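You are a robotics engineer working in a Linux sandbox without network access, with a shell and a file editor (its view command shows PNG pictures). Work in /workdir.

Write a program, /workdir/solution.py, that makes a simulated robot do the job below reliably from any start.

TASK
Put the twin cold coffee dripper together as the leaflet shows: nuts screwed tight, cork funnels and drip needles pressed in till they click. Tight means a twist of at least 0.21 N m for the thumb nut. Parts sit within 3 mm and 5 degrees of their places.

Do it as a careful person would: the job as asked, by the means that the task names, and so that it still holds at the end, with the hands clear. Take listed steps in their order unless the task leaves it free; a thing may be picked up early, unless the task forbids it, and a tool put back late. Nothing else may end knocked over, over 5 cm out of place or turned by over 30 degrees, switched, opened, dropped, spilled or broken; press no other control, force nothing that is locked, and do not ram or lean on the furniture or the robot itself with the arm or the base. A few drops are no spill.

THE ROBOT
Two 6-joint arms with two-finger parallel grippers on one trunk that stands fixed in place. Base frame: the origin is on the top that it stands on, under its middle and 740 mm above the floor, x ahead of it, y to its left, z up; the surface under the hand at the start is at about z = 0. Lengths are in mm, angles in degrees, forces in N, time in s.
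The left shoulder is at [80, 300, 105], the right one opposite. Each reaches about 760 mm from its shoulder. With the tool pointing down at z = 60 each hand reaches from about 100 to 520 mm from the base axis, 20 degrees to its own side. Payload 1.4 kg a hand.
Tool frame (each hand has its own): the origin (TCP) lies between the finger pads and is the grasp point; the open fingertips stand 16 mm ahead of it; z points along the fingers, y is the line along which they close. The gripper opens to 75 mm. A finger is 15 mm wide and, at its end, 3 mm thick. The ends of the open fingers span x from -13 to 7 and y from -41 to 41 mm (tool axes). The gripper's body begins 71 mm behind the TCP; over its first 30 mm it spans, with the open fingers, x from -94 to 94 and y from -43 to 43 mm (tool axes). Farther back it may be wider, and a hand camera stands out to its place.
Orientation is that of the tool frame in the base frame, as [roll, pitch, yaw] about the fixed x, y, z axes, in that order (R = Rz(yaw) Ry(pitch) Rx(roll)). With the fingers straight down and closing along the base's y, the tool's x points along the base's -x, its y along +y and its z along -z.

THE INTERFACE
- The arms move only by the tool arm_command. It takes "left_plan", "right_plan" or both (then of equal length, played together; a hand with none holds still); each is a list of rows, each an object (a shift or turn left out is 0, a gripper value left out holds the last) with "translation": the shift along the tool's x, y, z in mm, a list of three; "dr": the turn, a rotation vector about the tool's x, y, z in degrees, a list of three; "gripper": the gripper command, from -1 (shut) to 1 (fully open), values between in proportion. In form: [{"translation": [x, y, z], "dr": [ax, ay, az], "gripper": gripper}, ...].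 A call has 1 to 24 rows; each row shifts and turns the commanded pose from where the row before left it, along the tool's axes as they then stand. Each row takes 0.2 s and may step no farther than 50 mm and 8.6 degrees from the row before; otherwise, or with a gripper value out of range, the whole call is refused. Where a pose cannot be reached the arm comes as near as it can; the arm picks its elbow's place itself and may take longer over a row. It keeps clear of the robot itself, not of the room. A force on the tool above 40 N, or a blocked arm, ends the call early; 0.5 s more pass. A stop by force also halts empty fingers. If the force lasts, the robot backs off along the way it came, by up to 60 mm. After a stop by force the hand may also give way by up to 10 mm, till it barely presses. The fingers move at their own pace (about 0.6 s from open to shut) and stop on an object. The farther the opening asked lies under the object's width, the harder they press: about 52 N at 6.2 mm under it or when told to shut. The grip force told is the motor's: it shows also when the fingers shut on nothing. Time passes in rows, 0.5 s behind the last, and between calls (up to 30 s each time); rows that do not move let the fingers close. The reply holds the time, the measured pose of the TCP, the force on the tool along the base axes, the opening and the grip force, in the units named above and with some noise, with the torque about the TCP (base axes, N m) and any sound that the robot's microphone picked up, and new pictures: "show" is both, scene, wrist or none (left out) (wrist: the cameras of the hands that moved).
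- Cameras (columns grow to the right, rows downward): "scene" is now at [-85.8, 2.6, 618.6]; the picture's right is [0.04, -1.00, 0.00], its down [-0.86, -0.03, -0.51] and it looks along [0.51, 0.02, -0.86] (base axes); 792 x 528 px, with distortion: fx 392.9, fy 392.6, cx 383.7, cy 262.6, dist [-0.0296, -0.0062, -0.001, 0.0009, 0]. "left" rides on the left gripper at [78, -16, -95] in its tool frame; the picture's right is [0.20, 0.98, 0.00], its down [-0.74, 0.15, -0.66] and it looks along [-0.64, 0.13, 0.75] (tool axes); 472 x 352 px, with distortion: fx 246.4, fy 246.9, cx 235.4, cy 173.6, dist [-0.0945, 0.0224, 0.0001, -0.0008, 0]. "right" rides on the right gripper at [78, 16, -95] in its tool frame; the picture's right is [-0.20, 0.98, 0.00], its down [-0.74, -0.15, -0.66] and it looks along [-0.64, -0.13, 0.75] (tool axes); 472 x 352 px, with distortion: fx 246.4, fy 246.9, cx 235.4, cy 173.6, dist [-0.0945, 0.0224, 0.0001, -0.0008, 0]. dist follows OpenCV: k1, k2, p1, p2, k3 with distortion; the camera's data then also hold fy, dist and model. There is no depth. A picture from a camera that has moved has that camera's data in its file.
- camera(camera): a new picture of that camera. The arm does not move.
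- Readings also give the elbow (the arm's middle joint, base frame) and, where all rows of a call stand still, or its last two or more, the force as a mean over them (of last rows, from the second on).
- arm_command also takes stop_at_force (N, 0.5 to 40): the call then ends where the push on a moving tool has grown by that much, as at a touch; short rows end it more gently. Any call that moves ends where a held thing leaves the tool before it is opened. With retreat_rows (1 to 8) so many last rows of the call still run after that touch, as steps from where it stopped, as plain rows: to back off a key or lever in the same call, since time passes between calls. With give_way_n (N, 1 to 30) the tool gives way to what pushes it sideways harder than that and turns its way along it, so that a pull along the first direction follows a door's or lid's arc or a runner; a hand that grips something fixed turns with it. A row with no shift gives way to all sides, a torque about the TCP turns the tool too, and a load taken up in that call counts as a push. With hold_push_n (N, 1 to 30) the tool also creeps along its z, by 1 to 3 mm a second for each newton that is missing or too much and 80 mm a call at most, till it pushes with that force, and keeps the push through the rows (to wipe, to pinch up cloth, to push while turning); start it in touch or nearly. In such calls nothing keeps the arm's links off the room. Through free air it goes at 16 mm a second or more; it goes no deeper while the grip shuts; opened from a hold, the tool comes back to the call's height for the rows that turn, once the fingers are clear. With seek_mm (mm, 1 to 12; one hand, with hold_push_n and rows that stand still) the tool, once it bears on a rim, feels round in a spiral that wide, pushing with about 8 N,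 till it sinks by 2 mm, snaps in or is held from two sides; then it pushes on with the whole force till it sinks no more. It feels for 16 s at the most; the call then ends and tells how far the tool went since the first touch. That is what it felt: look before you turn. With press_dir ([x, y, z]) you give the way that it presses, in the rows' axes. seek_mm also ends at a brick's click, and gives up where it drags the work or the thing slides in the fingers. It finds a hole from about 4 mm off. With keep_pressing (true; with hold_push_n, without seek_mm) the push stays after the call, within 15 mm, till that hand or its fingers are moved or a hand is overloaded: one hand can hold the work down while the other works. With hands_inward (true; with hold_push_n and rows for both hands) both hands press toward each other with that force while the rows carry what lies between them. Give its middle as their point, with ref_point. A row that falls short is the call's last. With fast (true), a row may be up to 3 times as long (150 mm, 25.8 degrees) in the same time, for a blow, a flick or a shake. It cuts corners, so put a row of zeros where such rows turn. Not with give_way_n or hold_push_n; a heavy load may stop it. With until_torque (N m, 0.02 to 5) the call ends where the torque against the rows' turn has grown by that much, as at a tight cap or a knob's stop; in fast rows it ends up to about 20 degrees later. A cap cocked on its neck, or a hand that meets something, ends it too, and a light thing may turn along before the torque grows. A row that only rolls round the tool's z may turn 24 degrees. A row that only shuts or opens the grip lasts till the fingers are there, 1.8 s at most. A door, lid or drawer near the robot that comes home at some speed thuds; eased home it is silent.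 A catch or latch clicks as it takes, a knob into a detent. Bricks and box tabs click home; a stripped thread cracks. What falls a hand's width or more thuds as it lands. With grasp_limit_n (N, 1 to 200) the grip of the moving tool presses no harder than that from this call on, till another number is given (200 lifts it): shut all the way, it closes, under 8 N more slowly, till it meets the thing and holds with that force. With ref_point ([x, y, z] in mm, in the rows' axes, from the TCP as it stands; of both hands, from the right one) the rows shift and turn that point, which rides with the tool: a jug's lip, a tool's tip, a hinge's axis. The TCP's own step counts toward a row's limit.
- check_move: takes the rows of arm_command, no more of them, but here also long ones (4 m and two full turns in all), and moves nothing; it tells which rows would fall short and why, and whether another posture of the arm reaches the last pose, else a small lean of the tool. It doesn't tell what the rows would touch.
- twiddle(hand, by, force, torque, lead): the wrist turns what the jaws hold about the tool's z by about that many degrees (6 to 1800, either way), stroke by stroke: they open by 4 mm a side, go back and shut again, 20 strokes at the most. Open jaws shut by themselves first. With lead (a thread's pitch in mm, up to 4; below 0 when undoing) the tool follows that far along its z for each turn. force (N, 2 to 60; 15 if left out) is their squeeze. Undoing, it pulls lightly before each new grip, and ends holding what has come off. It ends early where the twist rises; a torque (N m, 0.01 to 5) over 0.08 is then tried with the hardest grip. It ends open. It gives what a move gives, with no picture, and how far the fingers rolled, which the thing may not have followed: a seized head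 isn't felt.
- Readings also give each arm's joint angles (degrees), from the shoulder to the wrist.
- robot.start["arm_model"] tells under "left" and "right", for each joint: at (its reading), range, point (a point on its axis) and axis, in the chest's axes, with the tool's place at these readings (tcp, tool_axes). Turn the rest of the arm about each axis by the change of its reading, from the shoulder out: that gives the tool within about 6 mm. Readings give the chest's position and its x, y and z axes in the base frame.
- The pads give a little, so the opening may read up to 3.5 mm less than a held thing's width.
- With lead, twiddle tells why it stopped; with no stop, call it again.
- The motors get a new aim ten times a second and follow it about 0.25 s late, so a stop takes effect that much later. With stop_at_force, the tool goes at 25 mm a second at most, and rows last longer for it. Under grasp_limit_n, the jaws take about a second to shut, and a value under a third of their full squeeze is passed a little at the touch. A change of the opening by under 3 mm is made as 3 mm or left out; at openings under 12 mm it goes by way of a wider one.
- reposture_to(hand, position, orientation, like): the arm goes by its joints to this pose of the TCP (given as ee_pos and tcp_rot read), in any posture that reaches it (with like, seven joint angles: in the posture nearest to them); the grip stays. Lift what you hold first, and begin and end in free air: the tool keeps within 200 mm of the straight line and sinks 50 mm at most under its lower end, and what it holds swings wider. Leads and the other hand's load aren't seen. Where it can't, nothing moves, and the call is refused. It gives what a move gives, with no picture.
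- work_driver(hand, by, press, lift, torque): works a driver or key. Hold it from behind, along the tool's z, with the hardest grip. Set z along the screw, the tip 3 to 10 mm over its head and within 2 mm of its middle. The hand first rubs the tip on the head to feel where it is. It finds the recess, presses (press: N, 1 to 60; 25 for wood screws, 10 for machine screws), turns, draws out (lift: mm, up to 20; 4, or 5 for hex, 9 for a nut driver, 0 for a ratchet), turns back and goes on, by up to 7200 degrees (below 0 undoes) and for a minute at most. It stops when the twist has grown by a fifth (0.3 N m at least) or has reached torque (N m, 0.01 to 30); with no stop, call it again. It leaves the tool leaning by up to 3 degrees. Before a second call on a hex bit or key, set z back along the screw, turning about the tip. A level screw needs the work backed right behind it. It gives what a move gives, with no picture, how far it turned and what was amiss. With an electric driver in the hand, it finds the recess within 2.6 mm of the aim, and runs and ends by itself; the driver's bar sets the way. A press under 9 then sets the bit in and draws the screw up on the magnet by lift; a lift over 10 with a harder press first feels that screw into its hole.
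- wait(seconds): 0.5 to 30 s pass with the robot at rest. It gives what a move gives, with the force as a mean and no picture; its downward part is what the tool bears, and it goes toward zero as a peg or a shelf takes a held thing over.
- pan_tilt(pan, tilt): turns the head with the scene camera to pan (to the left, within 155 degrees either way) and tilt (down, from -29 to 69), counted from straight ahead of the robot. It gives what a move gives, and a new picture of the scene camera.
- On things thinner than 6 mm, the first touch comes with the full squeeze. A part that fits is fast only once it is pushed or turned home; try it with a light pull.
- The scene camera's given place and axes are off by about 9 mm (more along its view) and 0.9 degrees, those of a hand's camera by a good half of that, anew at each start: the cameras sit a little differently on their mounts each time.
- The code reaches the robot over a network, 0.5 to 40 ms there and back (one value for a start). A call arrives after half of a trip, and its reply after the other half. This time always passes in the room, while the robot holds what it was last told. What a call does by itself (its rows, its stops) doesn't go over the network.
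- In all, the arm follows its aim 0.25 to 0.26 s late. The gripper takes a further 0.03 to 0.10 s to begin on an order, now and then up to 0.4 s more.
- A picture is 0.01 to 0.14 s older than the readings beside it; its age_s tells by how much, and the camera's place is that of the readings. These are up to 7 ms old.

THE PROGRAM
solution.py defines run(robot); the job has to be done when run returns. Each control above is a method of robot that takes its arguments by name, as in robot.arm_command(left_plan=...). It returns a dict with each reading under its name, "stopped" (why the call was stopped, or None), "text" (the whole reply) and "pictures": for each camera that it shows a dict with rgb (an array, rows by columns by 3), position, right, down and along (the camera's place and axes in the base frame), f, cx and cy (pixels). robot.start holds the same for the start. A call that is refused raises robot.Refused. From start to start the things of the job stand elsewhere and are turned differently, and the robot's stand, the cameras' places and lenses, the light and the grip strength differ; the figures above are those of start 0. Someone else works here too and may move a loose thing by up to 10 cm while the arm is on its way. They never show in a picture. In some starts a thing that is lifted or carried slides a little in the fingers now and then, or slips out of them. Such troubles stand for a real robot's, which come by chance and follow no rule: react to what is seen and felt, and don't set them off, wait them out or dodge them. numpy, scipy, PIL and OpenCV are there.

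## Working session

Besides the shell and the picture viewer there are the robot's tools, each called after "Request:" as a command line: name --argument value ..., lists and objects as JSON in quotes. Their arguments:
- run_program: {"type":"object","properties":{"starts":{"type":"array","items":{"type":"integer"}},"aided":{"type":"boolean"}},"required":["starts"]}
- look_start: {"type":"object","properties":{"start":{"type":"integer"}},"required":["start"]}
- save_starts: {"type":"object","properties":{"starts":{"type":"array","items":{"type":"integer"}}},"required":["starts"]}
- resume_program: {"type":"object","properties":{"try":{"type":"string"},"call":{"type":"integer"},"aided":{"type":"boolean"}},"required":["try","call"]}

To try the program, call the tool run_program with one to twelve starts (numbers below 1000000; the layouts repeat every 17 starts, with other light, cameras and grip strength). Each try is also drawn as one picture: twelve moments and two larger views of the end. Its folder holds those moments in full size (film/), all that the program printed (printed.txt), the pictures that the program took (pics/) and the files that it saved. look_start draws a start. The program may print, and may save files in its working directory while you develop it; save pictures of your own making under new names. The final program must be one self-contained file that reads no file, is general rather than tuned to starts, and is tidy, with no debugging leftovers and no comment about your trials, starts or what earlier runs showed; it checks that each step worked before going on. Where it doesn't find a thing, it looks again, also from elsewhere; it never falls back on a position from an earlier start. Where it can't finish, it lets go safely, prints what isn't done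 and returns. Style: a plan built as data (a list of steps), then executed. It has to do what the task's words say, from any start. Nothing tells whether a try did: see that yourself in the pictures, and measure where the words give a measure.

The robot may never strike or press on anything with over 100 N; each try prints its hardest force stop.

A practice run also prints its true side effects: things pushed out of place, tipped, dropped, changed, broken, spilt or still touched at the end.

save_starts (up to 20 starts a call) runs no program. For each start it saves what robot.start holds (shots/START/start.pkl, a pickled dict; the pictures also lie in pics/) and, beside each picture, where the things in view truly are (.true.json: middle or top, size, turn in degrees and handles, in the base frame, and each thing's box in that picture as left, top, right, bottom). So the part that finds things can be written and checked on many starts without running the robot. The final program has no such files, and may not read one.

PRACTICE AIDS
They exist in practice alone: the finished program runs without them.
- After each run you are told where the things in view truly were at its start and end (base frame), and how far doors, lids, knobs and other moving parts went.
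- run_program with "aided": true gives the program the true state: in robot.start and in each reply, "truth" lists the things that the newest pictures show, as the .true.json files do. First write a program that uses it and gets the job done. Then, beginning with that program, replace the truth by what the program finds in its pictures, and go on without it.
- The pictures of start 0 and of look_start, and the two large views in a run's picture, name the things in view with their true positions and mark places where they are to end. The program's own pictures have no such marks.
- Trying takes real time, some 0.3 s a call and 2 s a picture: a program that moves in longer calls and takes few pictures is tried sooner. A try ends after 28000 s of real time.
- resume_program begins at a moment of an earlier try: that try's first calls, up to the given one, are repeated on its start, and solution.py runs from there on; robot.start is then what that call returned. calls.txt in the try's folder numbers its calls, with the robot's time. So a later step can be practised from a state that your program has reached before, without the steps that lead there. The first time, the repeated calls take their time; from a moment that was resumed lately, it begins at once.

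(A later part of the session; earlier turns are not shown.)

```bash
cd /workdir; cat src/j*
```

```text
# ---------------------------------------------------------------------------
# Handling the parts
# ---------------------------------------------------------------------------
HOVER = 10.0  # height over a rim from which the hand looks before it goes in
PRESSING_FORCES = (19, 19, 19, 19, 22, 22, 22, 26, 26, 26, 30, 30)  # N, one after the other
PRELOAD = 12.0  # N with which a press begins
PRELOAD_LEAD = 66.0  # by which the aim may lead for that; the robot stops an arm that trails by much more
THREAD_TURNS, THREAD_PITCH = 6.0, 1.0
TIGHT_TWIST = 0.30  # N m; safely over what is asked, and under that at which the fingers slip
LEAST_TWIST = 0.25  # as the mean of many readings, where the fingers do slip


def spiral(count):
    """Offsets along and across the camera's view that cover ever more ground around the middle."""
    return [np.sqrt(k) * np.array([1.4 * np.cos(2.4 * k), 0.8 * np.sin(2.4 * k), 0]) for k in range(count)]


def looks_seated(thing, off):
    """Whether a part that seems to be off its place by a shift and a turn may still be in it; it cannot be too low."""
    return norm(off[:2]) < 5 and off[2] < 3.5 and norm(off[3:5]) < (3.5 if thing.shape.height > 50 else 6)


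class Job(Workplace):
    """The steps of the plan."""

    def __init__(self, robot):
        super().__init__(robot)
        self.way_out = []  # postures that lead back up from where the hand has gone down
        self.turned = {}  # degrees by which each nut has been screwed down
        self.slides = []  # a part for each time that it has seemed to slide
        self.fastened = set()  # the parts that have clicked or are tight

    # -- places ---------------------------------------------------------------

    def seat_pose(self, step):
        return self.world.seat(*step.key)

    def beside(self, step):
        return [thing for (kind, place), thing in self.world.fitted.items() if kind in SEATS[step.kind].beside and place * step.place >= 0]

    def seat_berth(self, step):
        seat, world = SEATS[step.kind], self.world
        assembly = [world.base, *world.fitted.values()]
        obstacles = [thing for thing in world.things if thing.kind != step.kind or thing in assembly]
        return Berth(step.kind, HOLDS[step.kind], raised(self.seat_pose(step), seat.stop), seat.rims[0] + HOVER - seat.stop,
                     obstacles, world.clutter, self.beside(step), assembly)

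    def sources(self, kind):
        """Berths of the parts that are still to be fitted; of one alone, if that is astray."""
        world, berths = self.world, []
        loose = [thing for thing in world.of_kind(kind) if thing not in world.fitted.values()]
        for thing in [thing for thing in loose if world.astray(thing)][:1] or loose:
            hold = HOLDS[kind] if thing.upright else HOLDS.get(f"lying {kind}", HOLDS[kind])
            surface = apply(thing.pose, thing.shape.surface)
            touching = [other for other in world.things if other is not thing and other.distance(surface).min() < 3]
            lift = max(hold.lift, (SEATS[kind].rims[0] + HOVER) * world.on_base(thing))
            berths.append(Berth(kind, hold, thing.pose, lift, world.things, world.clutter, [thing] + touching))
        return berths

    def free_spots(self, kind, hold, lying=False):
        """Berths where a part can be left on the bare table, the roomiest first; the shelf goes back on its rest."""
        world = self.world
        obstacles = [thing for thing in world.things if thing is not self.arm.load]
        if lying:
            stances = [resting(kind, tilt, yaw) for tilt in FALLEN_TILTS.get(kind, ())[:1] for yaw in range(0, 360, 45)]
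        else:
            stances = [turn(Z, yaw_of(world.base.pose) + yaw) for yaw in {"leg": (0, 90), "needle": (), "shelf": ()}.get(kind, (0,))]
            for rest in world.of_kind("shelf rest") if kind == "shelf" else ():
                yield Berth(kind, hold, raised(rest.pose, rest.shape.height), hold.lift, obstacles, world.clutter, [rest], [rest])
        places = np.array([(x, y, 0) for x in range(140, 500, 20) for y in range(-600, 601, 20)], float)
        room = np.min([thing.distance(places + 10 * UP) for thing in obstacles + ROBOT_BODY + [world.clutter]], 0)
        room[~world.near_base(places, 380)] = 0
        while room.max() > 50:
            place = places[room.argmax()]
            room[norm(places - place, axis=1) < 50] = 0
            for stance in stances:
                yield Berth(kind, hold, shift(*place) @ stance, hold.lift, obstacles, world.clutter, mates=[])

    # -- going down to a berth and back up --------------------------------------

    def descend(self, way):
        """From the top of a way up to where it becomes straight, and a picture from there."""
        self.way_out = within_range(way)
        return self.arm.view(self.arm.follow(way[:-SLANT_STEPS - 2:-1], rest=2, show="wrist"))

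    def mark_way_out(self, berth, grasp):
        """Leave by the way up from a berth rather than by the way the hand came, if the arm reaches all along it."""
        way = berth.way_up(self.arm, grasp)
        if not np.isnan(way).any():
            self.way_out = way

    def leave(self):
        """Back up to the height for travelling, and a picture from there."""
        arm, way = self.arm, self.way_out
        self.way_out = []
        nearest = norm(arm.tool(way)[:, :3, 3] - arm.tool()[:3, 3], axis=1).argmin()
        return arm.view(arm.follow(way[min(nearest + 1, len(way) - 1):] + arm.bias, rest=2, show="wrist"))

    def steer(self, poses, **options):
        """Move the load through nearby poses."""
        return self.arm.glide(self.holding(np.array(poses)), **options)

    def holding(self, poses):
        arm = self.arm
        return arm.eased(poses @ inv(arm.grip), arm.hold.cant, arm.grip[:3, 3])

    def height_over(self, goal):
        return self.arm.load.foot[2] - goal[2, 3]

    # -- taking -----------------------------------------------------------------

    def fetch(self, step):
        """Take up a part in such a way that it can be brought to its place."""
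        for attempt in range(10):
            if not self.world.searched or not self.sources(step.kind):
                self.search()
            sources, seat = self.sources(step.kind), self.seat_berth(step)
            if not sources:
                raise DeadEnd(f"no {step.kind} is to be found")
            carry = self.next_carry(sources, seat)
            if self.take(carry, look_around=attempt < 3):
                if carry.target is seat:
                    return
                self.set_down(carry.target)
        raise Trouble(f"the {step.kind} is not where it seemed to be")

    def next_carry(self, sources, seat):
        """The way to bring a part to its seat or, if it lies awkwardly, to a handier spot first."""
        kind, hold, thing = seat.kind, sources[0].hold, sources[0].close[0]
        direct = Carry(NO_MERIT) if self.world.astray(thing) and kind != "needle" else best_carry(sources, seat, self.arms)
        if direct.merit > GOOD_MERIT:
            return direct
        options = [replace(direct, merit=direct.merit + 15)] if direct.arm else []
        for lying in (False,) if thing.upright else (False, True):
            for spot in self.free_spots(kind, hold, lying):
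                carry = best_carry(sources, spot, self.arms, staging=True)
                if carry.arm:
                    erecting = lying and kind != "needle"
                    goal = replace(spot, pose=standing(*spot.pose[:2, 3])) if erecting else seat
                    onward = best_carry([spot.as_source()], goal, self.arms, staging=erecting)
                    if onward.arm:
                        options.append(replace(carry, merit=min(carry.merit, onward.merit - 10) - 25 * lying))
                if any(option.merit > GOOD_MERIT + 15 - 2 * len(options) - 25 * lying for option in options):
                    return max(options, key=lambda option: option.merit)
        if not options:
            raise Trouble(f"neither hand can get at the {kind}")
        return max(options, key=lambda option: option.merit)

    def take(self, carry, look_around):
        """Take up a part; tells whether things were as expected, and it did."""
        self.use(carry.arm)
        arm, world, source = self.arm, self.world, carry.source
        thing, hold = source.close[0], source.hold
        DEV("take", thing.kind, thing.foot, arm.name, carry.merit, 180 - tilt_of(carry.grasp), heading_of(thing.pose @ carry.grasp), "to", carry.target.pose[:3, 3], tilt_of(carry.target.pose))
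        views = [self.go_and_look(source.way_up(arm, carry.grasp)[-1], hold.opening)]
        near = [other for other in world.things if other.kind in LOOSE_KINDS and other not in world.fitted.values()
                and other is not thing and look_around and norm(other.foot - thing.foot) < 200 and views[0].steepness(other.foot) > 0.5]
        as_known = world.review(views[0], [thing] + near)
        DEV("view", "approach", views[0], [thing] + near, world.things)
        if as_known:
            views.append(self.descend(replace(source, pose=thing.pose).way_up(arm, carry.grasp)))
            as_known = world.review(views[1], [thing])
            if not as_known:
                DEV("view", "look", views[1], [thing], world.things)
                views.append(self.leave())
        if not as_known:
            world.find_missing(views[-1])
            if thing not in world.things:
                arm.shunned.append(views[0].reading)
            return False
        pose = pinpoint(views, thing, world.things)
        DEV("view", "look", views[1], [Thing(thing.kind, pose)], [other for other in world.things if other is not thing])
        DEV("truth", arm, Thing(thing.kind, pose))
        self.mark_way_out(replace(source, pose=pose), carry.grasp)
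        tool = pose @ carry.grasp
        heights = np.linspace(source.lift, 1, int(source.lift / 10) + 2)[1:]
        arm.glide(arm.eased(np.array([raised(tool, height) for height in heights]), hold.cant, hold.pads))
        arm.settle(tool)
        self.close_on(source)
        slip = difference(inv(arm.tool()) @ pose, inv(carry.grasp), hold.pads)
        arm.load, arm.hold, arm.grip = thing, hold, nudge(slip * [1, 0, 1, 0, 1, 0], hold.pads) @ inv(carry.grasp)
        DEV("gripped", arm.opening, slip)
        if thing.kind == "shelf" and not world.of_kind("shelf rest"):
            world.things.append(Thing("shelf rest", pose @ shift(z=-FIXTURES["shelf"][0])))
        self.check_load(self.leave(), carry.target)
        return True

    def check_load(self, view, target):
        """Make sure that the part is still between the fingers, and that it has not slid on its way to a seat."""
        arm, thing = self.arm, self.arm.load
        if abs(arm.opening - arm.hold.width) > 5:
            raise Trouble(f"the {thing.kind} has left the fingers")
        others = [other for other in self.world.things if other is not thing]
        slid, proof = find_slide(view, thing, arm.tool() @ shift(*arm.hold.pads), opaque(others))
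        DEV("truth", arm, thing)
        DEV("view", "inhand", view, [slid if proof > arm.hold.proof else thing], others)
        if proof > arm.hold.proof * (1 + 0.6 * self.slides.count(thing)):  # a misleading glint would show again each time
            DEV("SLID", slid.foot - thing.foot, proof)
            self.slides.append(thing)
            thing.pose, arm.grip = slid.pose, inv(arm.tool()) @ slid.pose
            if self.world.base in target.mates and thing.kind != "needle":
                raise Trouble(f"the {thing.kind} has slid in the fingers")

    # -- putting ----------------------------------------------------------------

    def bring(self, berth):
        """Carry the load to just above a berth. Returns its turn there, and a picture."""
        arm = self.arm
        merit, grasp = berth.best(arm, inv(arm.grip))
        DEV("bring", merit, heading_of(berth.pose @ grasp))
        if merit < NO_MERIT:
            raise Trouble(f"the {berth.kind} cannot be brought there as it is held")
        spin = grasp @ arm.grip
        self.check_load(self.go_and_look(berth.way_up(arm, grasp)[-1]), berth)
        view = self.descend(berth.way_up(arm, spin @ inv(arm.grip)))
        self.check_load(view, berth)
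        return spin, view

    def set_down(self, spot):
        goal = spot.pose @ self.bring(spot)[0]
        self.poise(raised(goal, 12), 2.0)
        self.touch_down(goal, -5, 3.5)

    def put_straight_down(self):
        load, self.way_out = self.arm.load, self.arm.joints[None]
        height = apply(load.pose, load.shape.surface)[:, 2].min()
        self.touch_down(raised(load.pose, -height), height - 6, 14)

    def touch_down(self, goal, start, lag):
        """Lower the load from a height over a pose till it lags by so much, and leave it there."""
        for height in np.arange(start, -36, -6):
            if not self.lower(goal, height, height + lag, 0):
                break
        self.let_go(shift(*(self.arm.load.foot - goal[:3, 3])[:2]) @ goal)
        self.leave()

    def put_aside(self, stances=(False, True)):
        """Set the load down on the best of the free spots, if there is any; lying only if it has to be."""
        arm = self.arm
        for lying in stances:
            spots = list(self.free_spots(arm.load.kind, arm.hold, lying))
            merits = [spot.best(arm, inv(arm.grip))[0] - 0.02 * norm(spot.pose[:3, 3] - arm.load.foot) for spot in spots]
            if max(merits, default=NO_MERIT) > NO_MERIT:
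                return self.set_down(spots[np.argmax(merits)])

    def let_go(self, pose):
        thing, self.arm.load = self.arm.load, None
        thing.pose = pose
        self.release(self.arm.hold.opening)

    def release(self, opening):
        """Take the strain off the arm, then open the fingers."""
        self.arm.follow([self.arm.joints], rest=0)
        self.arm.follow([self.arm.aim], opening=opening, rest=3)

    def poise(self, pose, tolerance=0.9):
        """Bring the load to rest at a pose, always coming from above so that the joints' friction acts alike."""
        arm = self.arm
        for _ in range(5):
            self.steer([raised(pose, height) for height in (5.5, 5.5, 2.5, 0)])
            error = arm.load.foot - pose[:3, 3]
            good = norm(error[:2]) < tolerance and abs(error[2]) < 3.5
            DEV("poise", error)
            if norm(error) > 20:
                arm.shunned.append(arm.joints)
                raise Trouble(f"the {arm.load.kind} has met something")
            arm.learn_bias(self.holding(pose), 0.3 if good else 0.7)
            if good:
                return

    def lower(self, goal, end, enough, shove):
        """Lower the load to a height over a pose, with a push if it sticks; tells whether it came down far enough."""
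        arm, start = self.arm, self.height_over(goal)
        if start > end + 2:
            self.steer([raised(goal, height) for height in np.linspace(start, end, int((start - end) / 4) + 2)[1:]])
        if shove and self.height_over(goal) > enough:
            DEV("shove", shove, self.height_over(goal))
            joints = arm.joints_for(self.holding(raised(goal, end + 2)))
            arm.follow([joints + arm.bias + shove * arm.give(joints, arm.grip[:3, 3])], rest=0)
        DEV("lower", difference(arm.load.pose, goal, arm.load.foot), end, enough)
        return self.height_over(goal) < enough

    def pass_rim(self, goal, rim, end, shove, allowance):
        """Try to bring the load past a rim and on down to a height; tells whether it went in, allowing for an error in its height."""
        self.poise(raised(goal, rim + 5))
        if rim - end > 6:
            if not self.lower(goal, rim - 6, rim - 3.5 + allowance, shove):
                return False
            goal = shift(*(self.arm.load.foot - goal[:3, 3]) * [0.5, 0.5, 0]) @ goal
        return self.lower(goal, end - 2, end + min(3, 0.4 * rim) + allowance, shove)

    def rise(self, goal, height):
        """Bring the load back up to a height over a pose, and take a picture from there."""
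        heights = np.linspace(self.height_over(goal), height, int(abs(height - self.height_over(goal)) / 8) + 2)
        return self.arm.view(self.steer([raised(goal, height) for height in heights], rest=1, show="wrist"))

    def fit(self, step):
        """Put a part in its place."""
        seat = SEATS[step.kind]
        if step.key in self.world.fitted:
            return
        if not self.arm.load:
            self.fetch(step)
        arm, thing, berth = self.arm, self.arm.load, self.seat_berth(step)
        spin, view = self.bring(berth)
        arm.clicked = False
        for rim, end in zip(seat.rims, [rim + HOVER for rim in seat.rims[1:]] + [seat.stop]):
            for number, offset in enumerate(spiral(seat.pecks)):
                goal = self.seat_for_arm(step, view) @ spin
                DEV("goal", offset, difference(goal, self.seat_pose(step) @ spin, goal[:3, 3]))
                goal = shift(*apply(turn(Z, heading_of(arm.tool())), offset + [seat.lead, 0, 0])) @ goal
                if self.pass_rim(goal, rim, end, seat.shove, min(0.6 * number, 1.5) * (rim < 8)):
                    break
                view = self.rise(goal, rim + HOVER)
                self.check_load(view, berth)
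            else:
                raise Trouble(f"the {step.kind} does not go in")
            if end > seat.stop:
                view = arm.view()
                self.check_load(view, berth)
        self.world.fitted[step.key] = thing
        self.turned[thing] = 0.0
        if arm.clicked:
            self.fastened.add(thing)
        self.let_go(raised(self.seat_pose(step), seat.rest * (not arm.clicked)) @ spin)
        if not self.seems_seated(self.leave(), step):
            self.inspect(step)

    def seat_for_arm(self, step, view):
        """A seat in terms of the arm. The shelf hides its own, so it is taken to be off as much as the place where the shelf lay."""
        if step.kind == "shelf":
            rest = self.world.of_kind("shelf rest")[0]
            error = inv(self.world.surveyed["shelf"]) @ raised(rest.pose, rest.shape.height)
            if norm(error[:3, 3]) < 8 and abs(yaw_of(error)) < 1:
                return self.seat_pose(step) @ error
        return Sighting(self.world, view, step).seat()

    def seems_seated(self, view, step):
        """Whether one picture leaves no doubt that a part sits in its place."""
        world = self.world
        thing = world.fitted.pop(step.key)
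        sighting = Sighting(world, view, step)
        world.fitted[step.key] = thing
        expected = sighting.seat() @ inv(self.seat_pose(step)) @ thing.pose
        view, others = view.suited_to(thing.kind), [seen for other, seen in sighting.copies.items() if other is not thing]
        seated, astray = thing.close_up(expected), thing.close_up(expected)
        align([view], [seated], others, expected, [1.5, 1.5, 1.5, 0.7, 0.7, 0], search=True)
        off = align([view], [astray], others, expected, [3, 3, 4, 4, 4, 0], search=True)
        match, rival = view.bears_out(seated, others), view.bears_out(astray, others)
        DEV("VERIFY", str(step), off, match, rival)
        DEV("view", "verify", view, [astray], others)
        DEV("truth", self.arm, thing)
        return match > 0.5 * sure(thing.kind) and (rival < 1.15 * match + 0.03 or looks_seated(thing, off))

    def inspect(self, step):
        """Make sure from two sides that a part sits in its place; if it does not, it counts as a loose part again."""
        world, thing = self.world, self.world.fitted[step.key]
        seen, credit = self.examine(thing)
        DEV("INSPECT", difference(seen.pose, thing.pose, thing.middle))
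        if credit > 0.6 * BORNE_OUT and looks_seated(thing, difference(seen.pose, thing.pose, thing.middle)):
            return
        del world.fitted[step.key]
        self.fastened.discard(thing)
        if credit < BORNE_OUT:
            world.lose(thing)
            raise Trouble(f"the {thing.kind} is not in its place")
        thing.pose = seen.pose
        raise Trouble(f"the {thing.kind} sits askew")

    # -- fastening --------------------------------------------------------------

    def fastening_berth(self, step):
        world, thing, seat = self.world, self.world.fitted[step.key], SEATS[step.kind]
        return Berth(step.kind, HOLDS[seat.handle or step.kind], standing(*thing.foot, yaw_of(world.base.pose)), 18,
                     world.things, world.clutter, [thing] + self.beside(step), force=seat.force)

    def approach(self, step, berth, arm, grasp):
        """Bring the hand down to a part that is in its place; returns its berth as the camera sees it."""
        self.use(arm)
        way = berth.way_up(arm, grasp)
        self.go(way[-1], berth.hold.opening)
        seen = Sighting(self.world, self.descend(way), step).seat()
        berth = replace(berth, pose=seen @ inv(self.seat_pose(step)) @ berth.pose)
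        self.mark_way_out(berth, grasp)
        arm.glide([raised(berth.pose, height) @ grasp for height in (10, 5, 1)])
        arm.settle(berth.pose @ grasp)
        return berth

    def close_on(self, berth):
        arm = self.arm
        arm.follow([arm.aim], opening=0, rest=4)
        if abs(arm.opening - berth.hold.width) > 4:
            arm.shunned.append(arm.joints)
            raise Trouble(f"the fingers did not close on the {berth.kind}")

    def press(self, step):
        """Press a part in till it clicks."""
        self.fit(step)
        thing = self.world.fitted[step.key]
        if thing in self.fastened:
            return
        berth = self.fastening_berth(step)
        hold, carry = berth.hold, best_carry([berth], berth, self.arms)
        if carry.arm is None:
            raise Trouble(f"neither hand can press the {step.kind}")
        carry.arm.clicked = False
        self.approach(step, berth, carry.arm, carry.grasp)
        if hold.width < hold.opening:
            self.close_on(berth)
        arm, start = self.arm, self.arm.joints
        with suppress(Trouble):  # under this strain the arm may count as blocked; the click alone tells
            self.bear_down(hold.pads)
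        if arm.clicked:
            self.fastened.add(thing)
            thing.pose = self.seat_pose(step)
        arm.resync(arm.joints_for(raised(arm.tool(start), -3.5)))
        self.release(hold.opening)
        self.leave()
        if thing not in self.fastened:
            arm.shunned.append(start)
            raise Trouble(f"the {step.kind} did not click")

    def bear_down(self, point):
        """Press straight down with a point of the tool, ever harder, till something clicks."""
        arm, start = self.arm, self.arm.joints
        give, preload = arm.give(start, point), min(PRELOAD, PRELOAD_LEAD / arm.softness(start, point))
        DEV("softness", arm.name, arm.softness(start, point), 180 - tilt_of(arm.tool()), heading_of(arm.tool()))
        arm.follow([start + share * preload * give for share in (0.5, 0.5, 1)], rest=0)
        way, spin = (give @ arm.jacobian(start, point)).reshape(2, 3) @ link_poses(arm.aim, arm.side)[-1][:3, :3]
        for force in PRESSING_FORCES:
            if not arm.clicked:
                arm.command([{"dr": spin.tolist()}] * 2, hold_push_n=force, press_dir=(way / norm(way)).tolist())
                DEV("press", force, apply(arm.tool(), point) - apply(arm.tool(start), point))

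    def best_stroke(self, berth):
        """The arm and the grasp for the longest clockwise stroke about a nut, and its length."""
        turns, options = np.arange(350, -1, -10.0), []
        for rank, arm in enumerate(self.arms):
            for lean in HOLDS["nut"].leans:
                grasps = turn(Z, turns) @ HOLDS["nut"].grasp(lean)
                merits = berth.merits(arm, grasps)
                for steps in range(4, 15):
                    worst = np.min([np.roll(merits, -k) for k in range(steps + 1)], 0)
                    options.append((4 * steps + worst.max() - 6 * rank - 0.3 * abs(lean - 22), arm, grasps[worst.argmax()], 10.0 * steps))
        merit, arm, grasp, stroke = max(options, key=lambda option: option[0])
        if merit < NO_MERIT:
            raise Trouble("neither hand can turn the nut")
        DEV("stroke", arm.name, merit, 180 - tilt_of(grasp), heading_of(grasp), stroke)
        return arm, grasp, stroke

    def tighten(self, step):
        """Screw a nut down stroke by stroke, till the wrist feels that it is tight."""
        self.fit(step)
        nut, hold, berth = self.world.fitted[step.key], HOLDS["nut"], self.fastening_berth(step)
        if nut in self.fastened:
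            return
        arm, grasp, stroke = self.best_stroke(berth)
        berth = self.approach(step, berth, arm, grasp)
        seat = raised(berth.pose, -self.nut_height(nut))

        def swing(start, end, pace, opening, pause, rest):
            """Set the fingers, wait so many rows for them, and turn the hand about the nut."""
            angles = np.linspace(start, end, int(np.ceil(abs(end - start) / pace)) + 1)[1:]
            aims = arm.joints_for(raised(seat, self.nut_height(nut) - 0.5) @ turn(Z, -angles) @ grasp) + arm.bias
            arm.send([arm.aim] * pause + [*aims] + [aims[-1]] * rest, {0: opening}, fast=True)

        idle, twists, angle = [0.055], [0.0], 0.0  # idle: the twists that the joints' friction alone shows
        limit = max(self.turned[nut], 360 * THREAD_TURNS) + 400
        while nut not in self.fastened and self.turned[nut] < limit:
            if angle > stroke - 5:
                swing(angle, 0, 23, hold.opening - 6, 2, 1)
                angle = 0.0
            free = 360 * THREAD_TURNS - 120 - self.turned[nut]
            by = min(stroke - angle, free if free > 24 else 24 if twists[-1] < 0.07 else 9 if twists[-1] < 0.18 else 5)
            swing(angle, angle + by, 17, 0, 0 if angle else 3, 2)
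            angle, self.turned[nut] = angle + by, self.turned[nut] + by
            nut.pose = raised(self.seat_pose(step), self.nut_height(nut))
            if abs(arm.opening - hold.width) > 4:
                raise Trouble("the fingers lost the nut")
            if free > 24:
                idle.append(arm.twist)
            twists.append(arm.twist - np.median(idle))
            DEV("twist", self.turned[nut], twists[-1], arm.aim - arm.joints, arm.reply[f"{arm.name}_moment"], arm.opening)
            if twists[-1] > TIGHT_TWIST or np.mean(twists[-8:]) > LEAST_TWIST:
                self.fastened.add(nut)
        self.mark_way_out(replace(berth, pose=seat), turn(Z, -angle) @ grasp)
        arm.follow([arm.aim], opening=hold.opening, rest=3)
        self.leave()
        if nut not in self.fastened:
            raise Trouble("the nut does not get tight")

    def nut_height(self, nut):
        return THREAD_PITCH * max(0.0, THREAD_TURNS - self.turned[nut] / 360)

    # -- when things go wrong -----------------------------------------------------

    def recover(self):
        """Relax the arm and bring it up into free air, with whatever it still holds."""
        arm = self.arm
        arm.resync()
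        if arm.load and abs(arm.opening - arm.hold.width) > 5:
            self.world.lose(arm.load)
            arm.load = None
        if not arm.load:
            arm.follow([arm.aim], opening=min(FULL_OPENING, max(arm.opening + 16, 34)), rest=3)
        if len(self.way_out):
            self.leave()

    def start_afresh(self, step):
        """After trouble, set down what is held so as to take it anew, or see whether the step's part is still in its place."""
        self.recover()
        if self.arm.load:
            self.put_aside(stances=(False,) if self.seat_berth(step).best(self.arm, inv(self.arm.grip))[0] > NO_MERIT else (False, True))
        elif step.key in self.world.fitted:
            with suppress(Trouble):
                self.inspect(step)

    def attempt(self, step, tries=8):
        for number in range(1, tries + 1):
            try:
                if number > 1:
                    self.start_afresh(step)
                DEV("step", self, step)
                return getattr(self, step.action)(step)
            except Exception as trouble:
                DEV("TROUBLE", str(step), trouble, *[] if isinstance(trouble, Trouble) else ["CRASH", traceback.format_exc()])
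                if number == tries or isinstance(trouble, DeadEnd):
                    raise

    def withdraw(self):
        """Put down what is still in the hand, at worst right where it is, and get the hands clear."""
        for put_down in [self.put_aside] * 2 + [self.put_straight_down] * 3:
            with suppress(Exception):
                self.recover()
                if self.arm.load:
                    put_down()
                if not self.arm.load:
                    return self.park()
```

```bash
cd /workdir; cat src/g* src/h* src/i* src/z*
```

```text
# ---------------------------------------------------------------------------
# Choosing the arm, and the way it holds a part
# ---------------------------------------------------------------------------
ANY_TURN = tuple(range(-180, 180, 10))
HALF_TURN = (0, 180)


@dataclass(frozen=True)
class Hold:
    """How the fingers take a kind of part."""
    height: float  # of the pads on the part
    depth: float  # of that place beyond the TCP
    width: float
    opening: float  # before and after the grip
    lift: float  # how far the part comes straight up from where it lay
    leans: tuple  # of the fingers against the part's axis, the best first
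    proof: float = np.inf  # how much of a picture has to speak for it before the part counts as slid
    turns: tuple = ANY_TURN  # about its axis, that leave the part the same
    heading: float = 0.0
    cant: float = 0.0  # by how much the part may hang askew above its place
    aside: float = -1.5  # of the pads' place along the tool's x

    @property
    def pads(self):
        return np.array([self.aside, 0.0, self.depth])

    def grasp(self, lean):
        """The tool's pose in the part's frame."""
        return tool_pose((0, 0, self.height), self.heading, lean) @ shift(*-self.pads)


HOLDS = {
    "flask": Hold(60, 4, 53.5, 75, 30, (15, 22, 8, 30, 38, 45, 52), 14),
    "cork": Hold(12, 10, 54.5, 75, 25, (10, 4, 16, 22), 7),
    "leg": Hold(90, 4, 15.5, 40, 22, (18, 14, 22, 10, 26, 30, 36), 4, HALF_TURN),
    "shelf": Hold(5, 10, 57.5, 75, 25, (25, 30, 20, 15, 10, 35), 15, HALF_TURN, heading=90, cant=8),
    "nut": Hold(11, 10, 26.5, 46, 25, (22, 16, 28, 10), 9),
    "cup": Hold(56, 4, 53.5, 75, 30, (28, 22, 35, 16, 42, 50), 8),
    "filter": Hold(54, 9, 11, 34, 25, (35, 28, 42, 22, 50, 56), 5),
    "tank": Hold(62, 4, 55.5, 75, 25, (35, 42, 28, 50, 56), 22),
    "needle": Hold(81, 9, 11, 34, 30, (50, 46, 54, 58, 62, 66), 7),
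    "lid": Hold(13, 10, 54.5, 75, 25, (42, 39, 45, 36), 8),
    "lying leg": Hold(75, 11, 55, 75, 22, (), turns=HALF_TURN, heading=90),
    "cork's top": Hold(20, 16.5, 26, 26, 18, (10, 4, 16, 22, 28), aside=4.5),  # the fingertips stand on it
}


def staging_leans(source, target):
    """Leans for moving a part to a handier place, which share out between both ends by how much it is tilted there."""
    middle = round((tilt_of(source) + tilt_of(target)) / 2)
    return tuple(dict.fromkeys(sign * (middle + more) for more in (10, 0, 5, 15, 20, -5, -10, 30, 38, 46, 54) for sign in (1, -1)))


def raised(pose, height):
    return shift(z=height) @ pose


@dataclass(frozen=True, eq=False)
class Berth:
    """A pose at which a part is taken or left, and what surrounds it there."""
    kind: str
    hold: Hold
    pose: np.ndarray
    lift: float  # how far the way up from there is straight
    obstacles: list
    clutter: Clutter
    close: list = ()  # things that the fingers are meant to come close to, the part itself first
    mates: list = None  # things that the part may touch as it is put there; None where it is only taken
    force: float = 0.0  # with which it is pressed home
    choices: dict = field(default_factory=dict, init=False)  # by arm and lean

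    def way_up(self, arm, grasps):
        """Postures that lead up from here: straight up by the lift, then back along the fingers to a height for travelling."""
        hold = self.hold
        heights = np.linspace(0, self.lift, int(self.lift / 9) + 2)
        straight = [arm.eased(raised(self.pose @ grasps, height), hold.cant * (height > 0), hold.pads) for height in heights]
        hanging = max(hold.height * self.pose[2, 2], 30 * (tilt_of(self.pose) > 45))
        end = np.full(grasps.shape[:-2] + (6,), np.nan)
        for extra in (0, 10, -10, 20, -20, 30):
            high = arm.leaning_out(straight[-1], extra, hold.pads)
            back = np.maximum(TRAVEL_ROOM[LOAD_HEIGHT] + hanging - high[..., 2, 3], 25) / np.maximum(-high[..., 2, 2], 0.5)
            high[..., :3, 3] -= back[..., None] * high[..., :3, 2]
            joints = arm.joints_for(high)
            end = np.where((np.isnan(end[..., 0]) & (arm.margin(joints) > 3))[..., None], joints, end)
        postures = arm.joints_for(np.array(straight))
        return np.stack([*postures, *np.linspace(postures[-1], end, SLANT_STEPS + 1)[1:]], -2)

    def merits(self, arm, grasps):
        """How good each of some grasps, which differ by a turn about the part's axis, is; far below zero where it will not do."""
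        ways = self.way_up(arm, grasps)
        pressing = ways[:, 0] + self.force * arm.give(ways[:, 0], self.hold.pads)
        margin = np.minimum(arm.margin(ways).min(1), joint_margin(pressing))
        uneven = np.abs((self.pose @ grasps)[:, Z, Y])  # one finger is lower than the other
        merits, usable = np.full(len(ways), -999.0), (margin > 2) & (uneven < 0.55)
        if usable.any():
            cargo = None if self.mates is None else apply(inv(grasps[0]), SHAPES[self.kind].surface)
            samples = ways[usable][:, [0, -SLANT_STEPS - 1, -4, -1]]
            clearance = Clearance(arm, self.obstacles, self.clutter, self.hold.opening, cargo, self.close, self.mates or ())
            things, body, room, height, _ = clearance(samples).min(1).T
            gap = np.minimum(things, height + CLOSE_BONUS)
            awkward = np.abs(samples[:, 0, 4:]) @ [0.04, 0.03] + 25 * uneven[usable]
            if self.force:
                awkward += 14 * np.maximum(arm.softness(samples[:, 0], self.hold.pads) - 4.5, 0)
            merits[usable] = (np.minimum(margin[usable], 8) + np.minimum(gap, 14) + 0.5 * np.minimum(body - 20, 0) + 0.3 * np.minimum(room, 25)
                              + 0.8 * np.minimum(room, 0) - awkward - 500 * ((gap < 4) | (body < -7) | (room < -50)))
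        return merits

    def best(self, arm, grasp):
        """The best way for an arm to turn a grasp about the part's axis: its merit, and the turned grasp."""
        grasps = turn(Z, np.array(self.hold.turns, float)) @ grasp
        merits = self.merits(arm, grasps)
        return merits.max(), grasps[merits.argmax()]

    def choice(self, arm, lean):
        if (arm, lean) not in self.choices:
            self.choices[arm, lean] = self.best(arm, self.hold.grasp(lean))
        return self.choices[arm, lean]

    def as_source(self):
        return replace(self, hold=HOLDS[self.kind] if tilt_of(self.pose) < 45 else self.hold, mates=None)


@dataclass(frozen=True)
class Carry:
    """One way to take a part so that it can be brought to another berth."""
    merit: float
    source: Berth = None
    target: Berth = None
    arm: Arm = None
    grasp: np.ndarray = None


SLANT_STEPS = 5
FULL_MERIT, NO_MERIT = 29.5, -100.0  # of a berth that leaves nothing to be desired, and of one that will not do
GOOD_MERIT = 10.0  # of a carry that needs no stop on the way


def best_carry(sources, target, arms, staging=False):
    """The best way to bring one of the parts to the target, preferring the first arm; it has no arm where there is none."""
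    leans = staging_leans(sources[0].pose, target.pose) if staging else target.hold.leans
    options = sorted(((0.4 if staging else 1.4) * number + 3 * rank, rank, lean) for rank in range(len(arms)) for number, lean in enumerate(leans))
    best = Carry(NO_MERIT)
    for cost, rank, lean in options:
        for source in sources if 2 * FULL_MERIT - cost > best.merit + 2 else ():
            merit, grasp = source.choice(arms[rank], lean)
            if merit + FULL_MERIT - cost > best.merit + 2:
                merit += target.choice(arms[rank], lean)[0] - cost
                best = max(best, Carry(merit, source, target, arms[rank], grasp), key=lambda carry: carry.merit)
    return best


# ---------------------------------------------------------------------------
# The plan
# ---------------------------------------------------------------------------
@dataclass(frozen=True)
class Seat:
    """Where a kind of part goes, with heights counted from the table or, for the way in, from the seat."""
    places: tuple  # distances to the left of the base's middle
    height: float
    rims: tuple  # where the part meets the rims that it has to pass
    holder: str  # the part that it moves with
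    play: float  # by how much it may stand off there
    beside: tuple = ()  # kinds of parts that the fingers come close to
    pecks: int = 7  # tries at a rim before it is taken anew
    shove: float = 3.0  # N that may help it past a rim
    lead: float = 0.0  # by how much the part would land short of its place, along the hand's heading
    stop: float = 0.0  # where the fingers let go
    rest: float = 0.0  # where it then stays till it is fastened
    fastening: str = None  # the action that fastens it
    force: float = 0.0  # N that the arm has to be good for in that
    handle: str = None  # how it is held for that, if not as it is carried


STATIONS, POSTS = (STATION, -STATION), (POST, -POST)
STUD_HEIGHT = 130.0  # of the middle of a leg's stud over its foot
SEATS = {
    "flask": Seat(STATIONS, 19, (5,), "base", 0.8, shove=4, lead=0.7),
    "cork": Seat(STATIONS, 83.5, (7.5,), "flask", 0.3, ("flask",), stop=5, rest=1.5, fastening="press", force=22, handle="cork's top"),
    "leg": Seat(POSTS, 8, (16,), "shelf", 0.6, shove=6, lead=1.0),
    "shelf": Seat((0.0,), 126, (26,), "base", 2.0, ("leg",), shove=4),
    "nut": Seat(POSTS, 136, (16,), "leg", 0.2, ("shelf", "leg"), stop=6, rest=6, fastening="tighten"),
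    "cup": Seat(STATIONS, 118, (18,), "shelf", 0.6, ("nut", "shelf"), lead=-0.3),
    "filter": Seat(STATIONS, 140, (46,), "cup", 0.6, ("shelf", "cup"), lead=0.6),
    "tank": Seat(STATIONS, 179, (24, 7), "cup", 0.8, ("shelf", "filter", "cup")),
    "needle": Seat(STATIONS, 212, (62, 16), "tank", 0.3, ("cup", "tank"), pecks=20, shove=0, lead=0.5, rest=1, fastening="press", force=18),
    "lid": Seat(STATIONS, 267, (34, 7.5), "tank", 0.4, ("needle", "tank"), lead=-0.6, stop=5),
}


@dataclass(frozen=True)
class Step:
    action: str  # a method of Job
    kind: str
    place: float

    @property
    def key(self):
        return self.kind, self.place

    def __str__(self):
        side = "left " if self.place > 0 else "right " if self.place < 0 else ""
        return f"{self.action} the {side}{self.kind}"


def build_plan():
    """The steps in the order of the leaflet."""
    return [Step(action, kind, place) for kind, seat in SEATS.items() for place in seat.places for action in ("fit", seat.fastening) if action]


class Sighting:
    """The dripper as a hand's camera sees it, with each part standing off its holder as the picture tells."""

    ARM_SPREAD = np.array([2.5, 2.5, 2, 0.35, 0.35, 0.35])

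    def __init__(self, world, view, step):
        self.world, self.key = world, step.key
        self.frame = shift(*world.seat(*self.key)[:3, 3])
        self.copies = {thing: copy(thing) for thing in world.things}
        self.parts = {key: thing for key, thing in world.fitted.items() if key[1] * step.place >= 0}
        self.fixtures = [thing for thing in world.things if thing.kind in ("base", "leg rack", "needle rack")]
        self.keys = list({*self.parts, self.key})
        plays = [SEATS[key[0]].play * (1 if key in self.parts else 0.3) for key in self.keys]
        shown, scene = [self.copies[thing] for thing in self.fixtures + list(self.parts.values())], list(self.copies.values())
        start = align([view], shown, scene, self.frame, self.ARM_SPREAD, (4,), search=True)
        spread = np.r_[self.ARM_SPREAD, np.outer(plays, [1, 1, 0.15]).ravel()]
        pairs = [(view.suited_to(thing.kind), thing) for thing in shown]
        adjust(pairs, scene, self.assign, spread, (5, 4, 3, 2, 1.5), np.r_[start, np.zeros(3 * len(plays))])
        DEV("locate", difference(self.common, np.eye(4), self.frame[:3, 3]), overall_agreement(view, shown, scene), {key: offset[:2] for key, offset in self.offsets.items() if norm(offset) > 0.4})
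        DEV("view", "seat", view, shown, scene)

    def assign(self, values):
        self.common = self.frame @ nudge(values[:6]) @ inv(self.frame)
        self.offsets = dict(zip(self.keys, values[6:].reshape(-1, 3)))
        for thing in self.fixtures:
            self.copies[thing].pose = self.common @ thing.pose
        for key, thing in self.parts.items():
            motion = self.motion(*key)
            if thing.kind == "leg":  # its foot stays in the slot
                stud = thing.foot + STUD_HEIGHT * UP
                motion = nudge(np.r_[0, 0, 0, np.degrees(np.cross(UP, apply(motion, stud) - stud) / STUD_HEIGHT)], thing.foot)
            self.copies[thing].pose = self.common @ motion @ thing.pose

    def motion(self, kind, place):
        """How a part stands off from where it belongs on the base."""
        key = kind, place * (kind != "shelf")
        if key not in self.offsets:
            return np.eye(4)
        seat, (x, y, yaw) = self.world.seat(*key), self.offsets[key]
        return self.motion(SEATS[kind].holder, place) @ seat @ standing(x, y, 0, yaw) @ inv(seat)

    def seat(self):
        return self.common @ self.motion(*self.key) @ self.world.seat(*self.key)


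# ---------------------------------------------------------------------------
# Getting about, and looking around
# ---------------------------------------------------------------------------
CAMERA_DOUBT = [2, 2, 2, 0.3, 0.3, 0.3]  # how far off a calibrated camera may still be
BORNE_OUT = 0.85  # the share of its usual credit that an examined part needs


class Workplace:
    """The robot at its table. One arm works at a time; the other is parked behind its shoulder."""

    def __init__(self, robot):
        self.robot, self.world = robot, World()
        self.arms = [Arm(robot, name) for name in SIDES]
        self.head = Head(robot, self.arms)

    @property
    def arm(self):
        return self.arms[0]

    def use(self, arm):
        if arm is not self.arm:
            self.park()
            self.arms.reverse()

    def park(self):
        self.go(PARKED[self.arm.side], rest=0)

    def clearance(self, arm, opening=FULL_OPENING):
        cargo = apply(arm.grip, arm.load.shape.surface) if arm.load else None
        return Clearance(arm, self.world.things, self.world.clutter, arm.opening if arm.load else max(opening, arm.opening), cargo)

    def go(self, posture, opening=None, **options):
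        """Take the arm to a posture by a free way, halting briefly at each corner."""
        route = find_route(self.arm.aim, within_range(posture), self.clearance(self.arm, opening or 0))
        DEV("route", len(route), posture)
        self.arm.bias = np.zeros(6)
        return self.arm.follow(np.repeat(route, 2, 0)[:-1], opening, **options)

    def go_and_look(self, posture, opening=None):
        return self.arm.view(self.go(posture, opening, rest=2, show="wrist"))

    def viewpoint(self, arm, target, distance, postures=(), eyes=()):
        """The best posture from which a hand's camera sees a place, and its merit; unlike some postures, and away from some eyes."""
        grids = np.meshgrid(np.arange(0, 360, 20.0), [20.0, 35.0, 50.0, 65.0, 80.0], np.arange(0, 360, 30.0), [0.0, 50.0, 100.0])
        azimuth, elevation, roll, further = (grid.ravel() for grid in grids)
        cameras = shift(*target) @ turn(Z, azimuth) @ turn(Y, 90 + elevation)
        sights = cameras[:, :3, 2].copy()
        cameras[:, :3, 3] -= (distance + further)[:, None] * sights
        cameras = cameras @ turn(Z, roll) @ turn(X, -15)
        joints = arm.joints_for(cameras @ inv(arm.mount))
        merits = 0.5 * elevation - 0.03 * travel(joints, arm.aim) - 0.4 * further
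        if len(postures):
            merits += 0.6 * np.min([np.minimum(norm((joints - other)[:, 3:], axis=1), 70) for other in postures], 0)
        if len(eyes):
            merits += 70 * np.min([np.minimum(norm(sights - (target - eye) / norm(target - eye), axis=1), 0.8) for eye in eyes], 0)
        usable, clearance = np.flatnonzero((arm.margin(joints) > 4) & (elevation > 30 - 0.1 * target[2])), self.clearance(arm)
        for k in usable[np.argsort(-merits[usable])]:
            hidden = any(thing.hides(target[None], cameras[k, :3, 3])[0] for thing in self.world.things + ROBOT_BODY
                         if thing.distance(target) > 0)
            if not hidden and (clearance(joints[k]) > TRAVEL_ROOM + 15).all():
                return merits[k], joints[k]
        return NO_MERIT, None

    def look_at(self, target, distance, earlier=()):
        """A picture of a place by the hand that is better placed for it, from another side than earlier ones; None where there is none."""
        options = [(*self.viewpoint(arm, target, distance, eyes=[view.eye for view in earlier]), arm) for arm in self.arms]
        merit, posture, arm = max(options, key=lambda option: option[0] + 12 * (option[2] is self.arm))
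        if posture is not None:
            self.use(arm)
            return self.go_and_look(posture, FULL_OPENING)

    def look_from_head(self, target):
        self.park()
        view = self.head.look(np.degrees(np.arctan2(target[1], target[0] + 40)))
        locate_camera(view, self.world.things, self.world.base.foot, CAMERA_DOUBT)
        return view

    def survey(self):
        """Find out where things are, and where the hands and cameras truly are."""
        world = self.world
        for arm in self.arms:
            mounted = arm.find_camera_mount(self.robot.start)
            arm.resync()
            arm.follow([np.r_[arm.aim[0], TRAVEL_POSTURE[1:]], np.r_[90 * arm.side, TRAVEL_POSTURE[1:]], PARKED[arm.side]], FULL_OPENING)
            if not mounted:
                arm.find_camera_mount(self.robot.camera(camera=arm.name))
        pan, tilt = self.robot.start["head pan, tilt"]
        views = [self.head.look(pan + aside, tilt) for aside in (0, -35, 35)]
        overview = next((view for view in views if world.find_fixtures(view)), None)
        if overview is None:
            raise Trouble("the base, the shelf and the racks are not all to be seen")
        world.find_missing(overview)
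        fit_together([overview], world.things, [self.head], (3, 2, 1.5))
        for view in views:
            if view is not overview:
                view.pose = self.head.camera(view.reading)
                locate_camera(view, world.things, world.base.foot, CAMERA_DOUBT)
                world.find_missing(view)
        world.overviews = views
        world.map_clutter()
        DEV("view", "overview", overview, world.things, world.things)
        close_ups = []
        for arm in sorted(self.arms, key=lambda arm: arm.side * world.base.foot[1]):
            self.use(arm)
            close_ups += self.calibration_views()
        fit_together([overview] + close_ups, world.things, [self.head, *self.arms], (4, 3, 2, 2, 1.5, 1.5))
        for view in views:
            if view is not overview:
                locate_camera(view, world.things, world.base.foot, CAMERA_DOUBT)
        for view in close_ups:
            DEV("view", "calibration", view, world.things, world.things)
            world.find_missing(view)
        self.search(views + close_ups)
        world.map_clutter()
        world.surveyed = {thing.kind: thing.pose for thing in world.things if thing.kind in FIXTURES}
        DEV("world", self)

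    def calibration_views(self):
        """Calibrate the arm at work on three views of the base from different sides."""
        arm, things, target = self.arm, self.world.things, self.world.base.foot + 20 * UP
        views, tried = [], []
        for distance in (340, 300, 260, 320, 280, 340):
            _, posture = self.viewpoint(arm, target, distance, tried)
            if posture is None:
                continue
            tried.append(posture)
            view = self.go_and_look(posture)
            locate_camera(view, things, target, [9, 9, 6, 1.5, 1.5, 1.5] if views else [26, 26, 14, 4, 4, 4])
            DEV("calibration", arm.name, overall_agreement(view, things, things))
            if overall_agreement(view, things, things) > 0.3:
                views.append(view)
                calibrate(arm, views)
            if len(views) == 3:
                return views
        raise Trouble(f"the {arm.name} hand's camera does not make out the base")

    def search(self, views=()):
        """Look around for the missing parts; if one has been lost, there first, and also for fallen ones."""
        world, views, tried, doubted = self.world, list(views), [], []
        for number in range(16):
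            missing = world.missing(SEATS)
            if not missing:
                break
            if world.lost_at is not None and number == 1:
                view = self.look_from_head(world.lost_at)
            else:
                place = world.lost_at if world.lost_at is not None and number == 0 else world.next_look(missing, views, tried)
                tried.append(np.r_[place[:2], world.level_at(place) + 15])
                DEV("search", missing, tried[-1])
                view = self.look_at(tried[-1], 230, views[-2:])
            if view:
                views.append(view)
                world.find_missing(view)
                DEV("view", "search", view, world.things, world.things)
                for kind in world.missing(SEATS) if world.lost_at is not None else ():
                    self.follow_up(world.find_fallen(view, kind), doubted)
        world.searched = True

    def follow_up(self, finds, doubted):
        """Examine the likeliest of some finds that have not been doubted before, and keep the first that is borne out."""
        for _ in range(2):
            glimpse, find = next((item for item in finds if all(norm(item[1].middle - place) > 20 for place in doubted)), (0, None))
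            if find:
                doubted.append(find.middle)
                seen, credit = self.examine(find)
                if max(credit, 1.1 * np.sqrt(max(credit, 0) * glimpse)) > BORNE_OUT:
                    return self.world.things.append(seen)

    def examine(self, thing):
        """A copy of a part as pictures from two sides show it, and its credit as a share of that which makes a find sure."""
        others, views = [other for other in self.world.things if other is not thing], []
        top = np.r_[thing.middle[:2], apply(thing.pose, thing.shape.surface)[:, 2].max() - 2]
        for _ in range(2):
            view = self.look_at(top, 150 + 0.6 * thing.shape.extent, views)
            if view:
                locate_camera(view, others, top, CAMERA_DOUBT)
                views.append(view)
        if not views:
            raise Trouble(f"neither hand's camera gets a view of the {thing.kind}")
        seen = fit_freely(views, thing, others)
        credit = overall_credit(views, seen, others)
        DEV("examined", thing.kind, thing.middle, seen.middle, tilt_of(seen.pose), credit)
        DEV("truth", self.arm, seen)
        [DEV("view", "examine", view, [seen], others) for view in views]
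        return seen, credit / sure(thing.kind)


def run(robot):
    job, plan = Job(robot), build_plan()
    try:
        job.survey()
        while plan:
            job.attempt(plan[0])
            plan.pop(0)
    except Exception as trouble:
        print(f"Stopped, because {trouble}. Not done: {', '.join(map(str, plan))}.")
    if job.world.clutter:
        job.withdraw()
```

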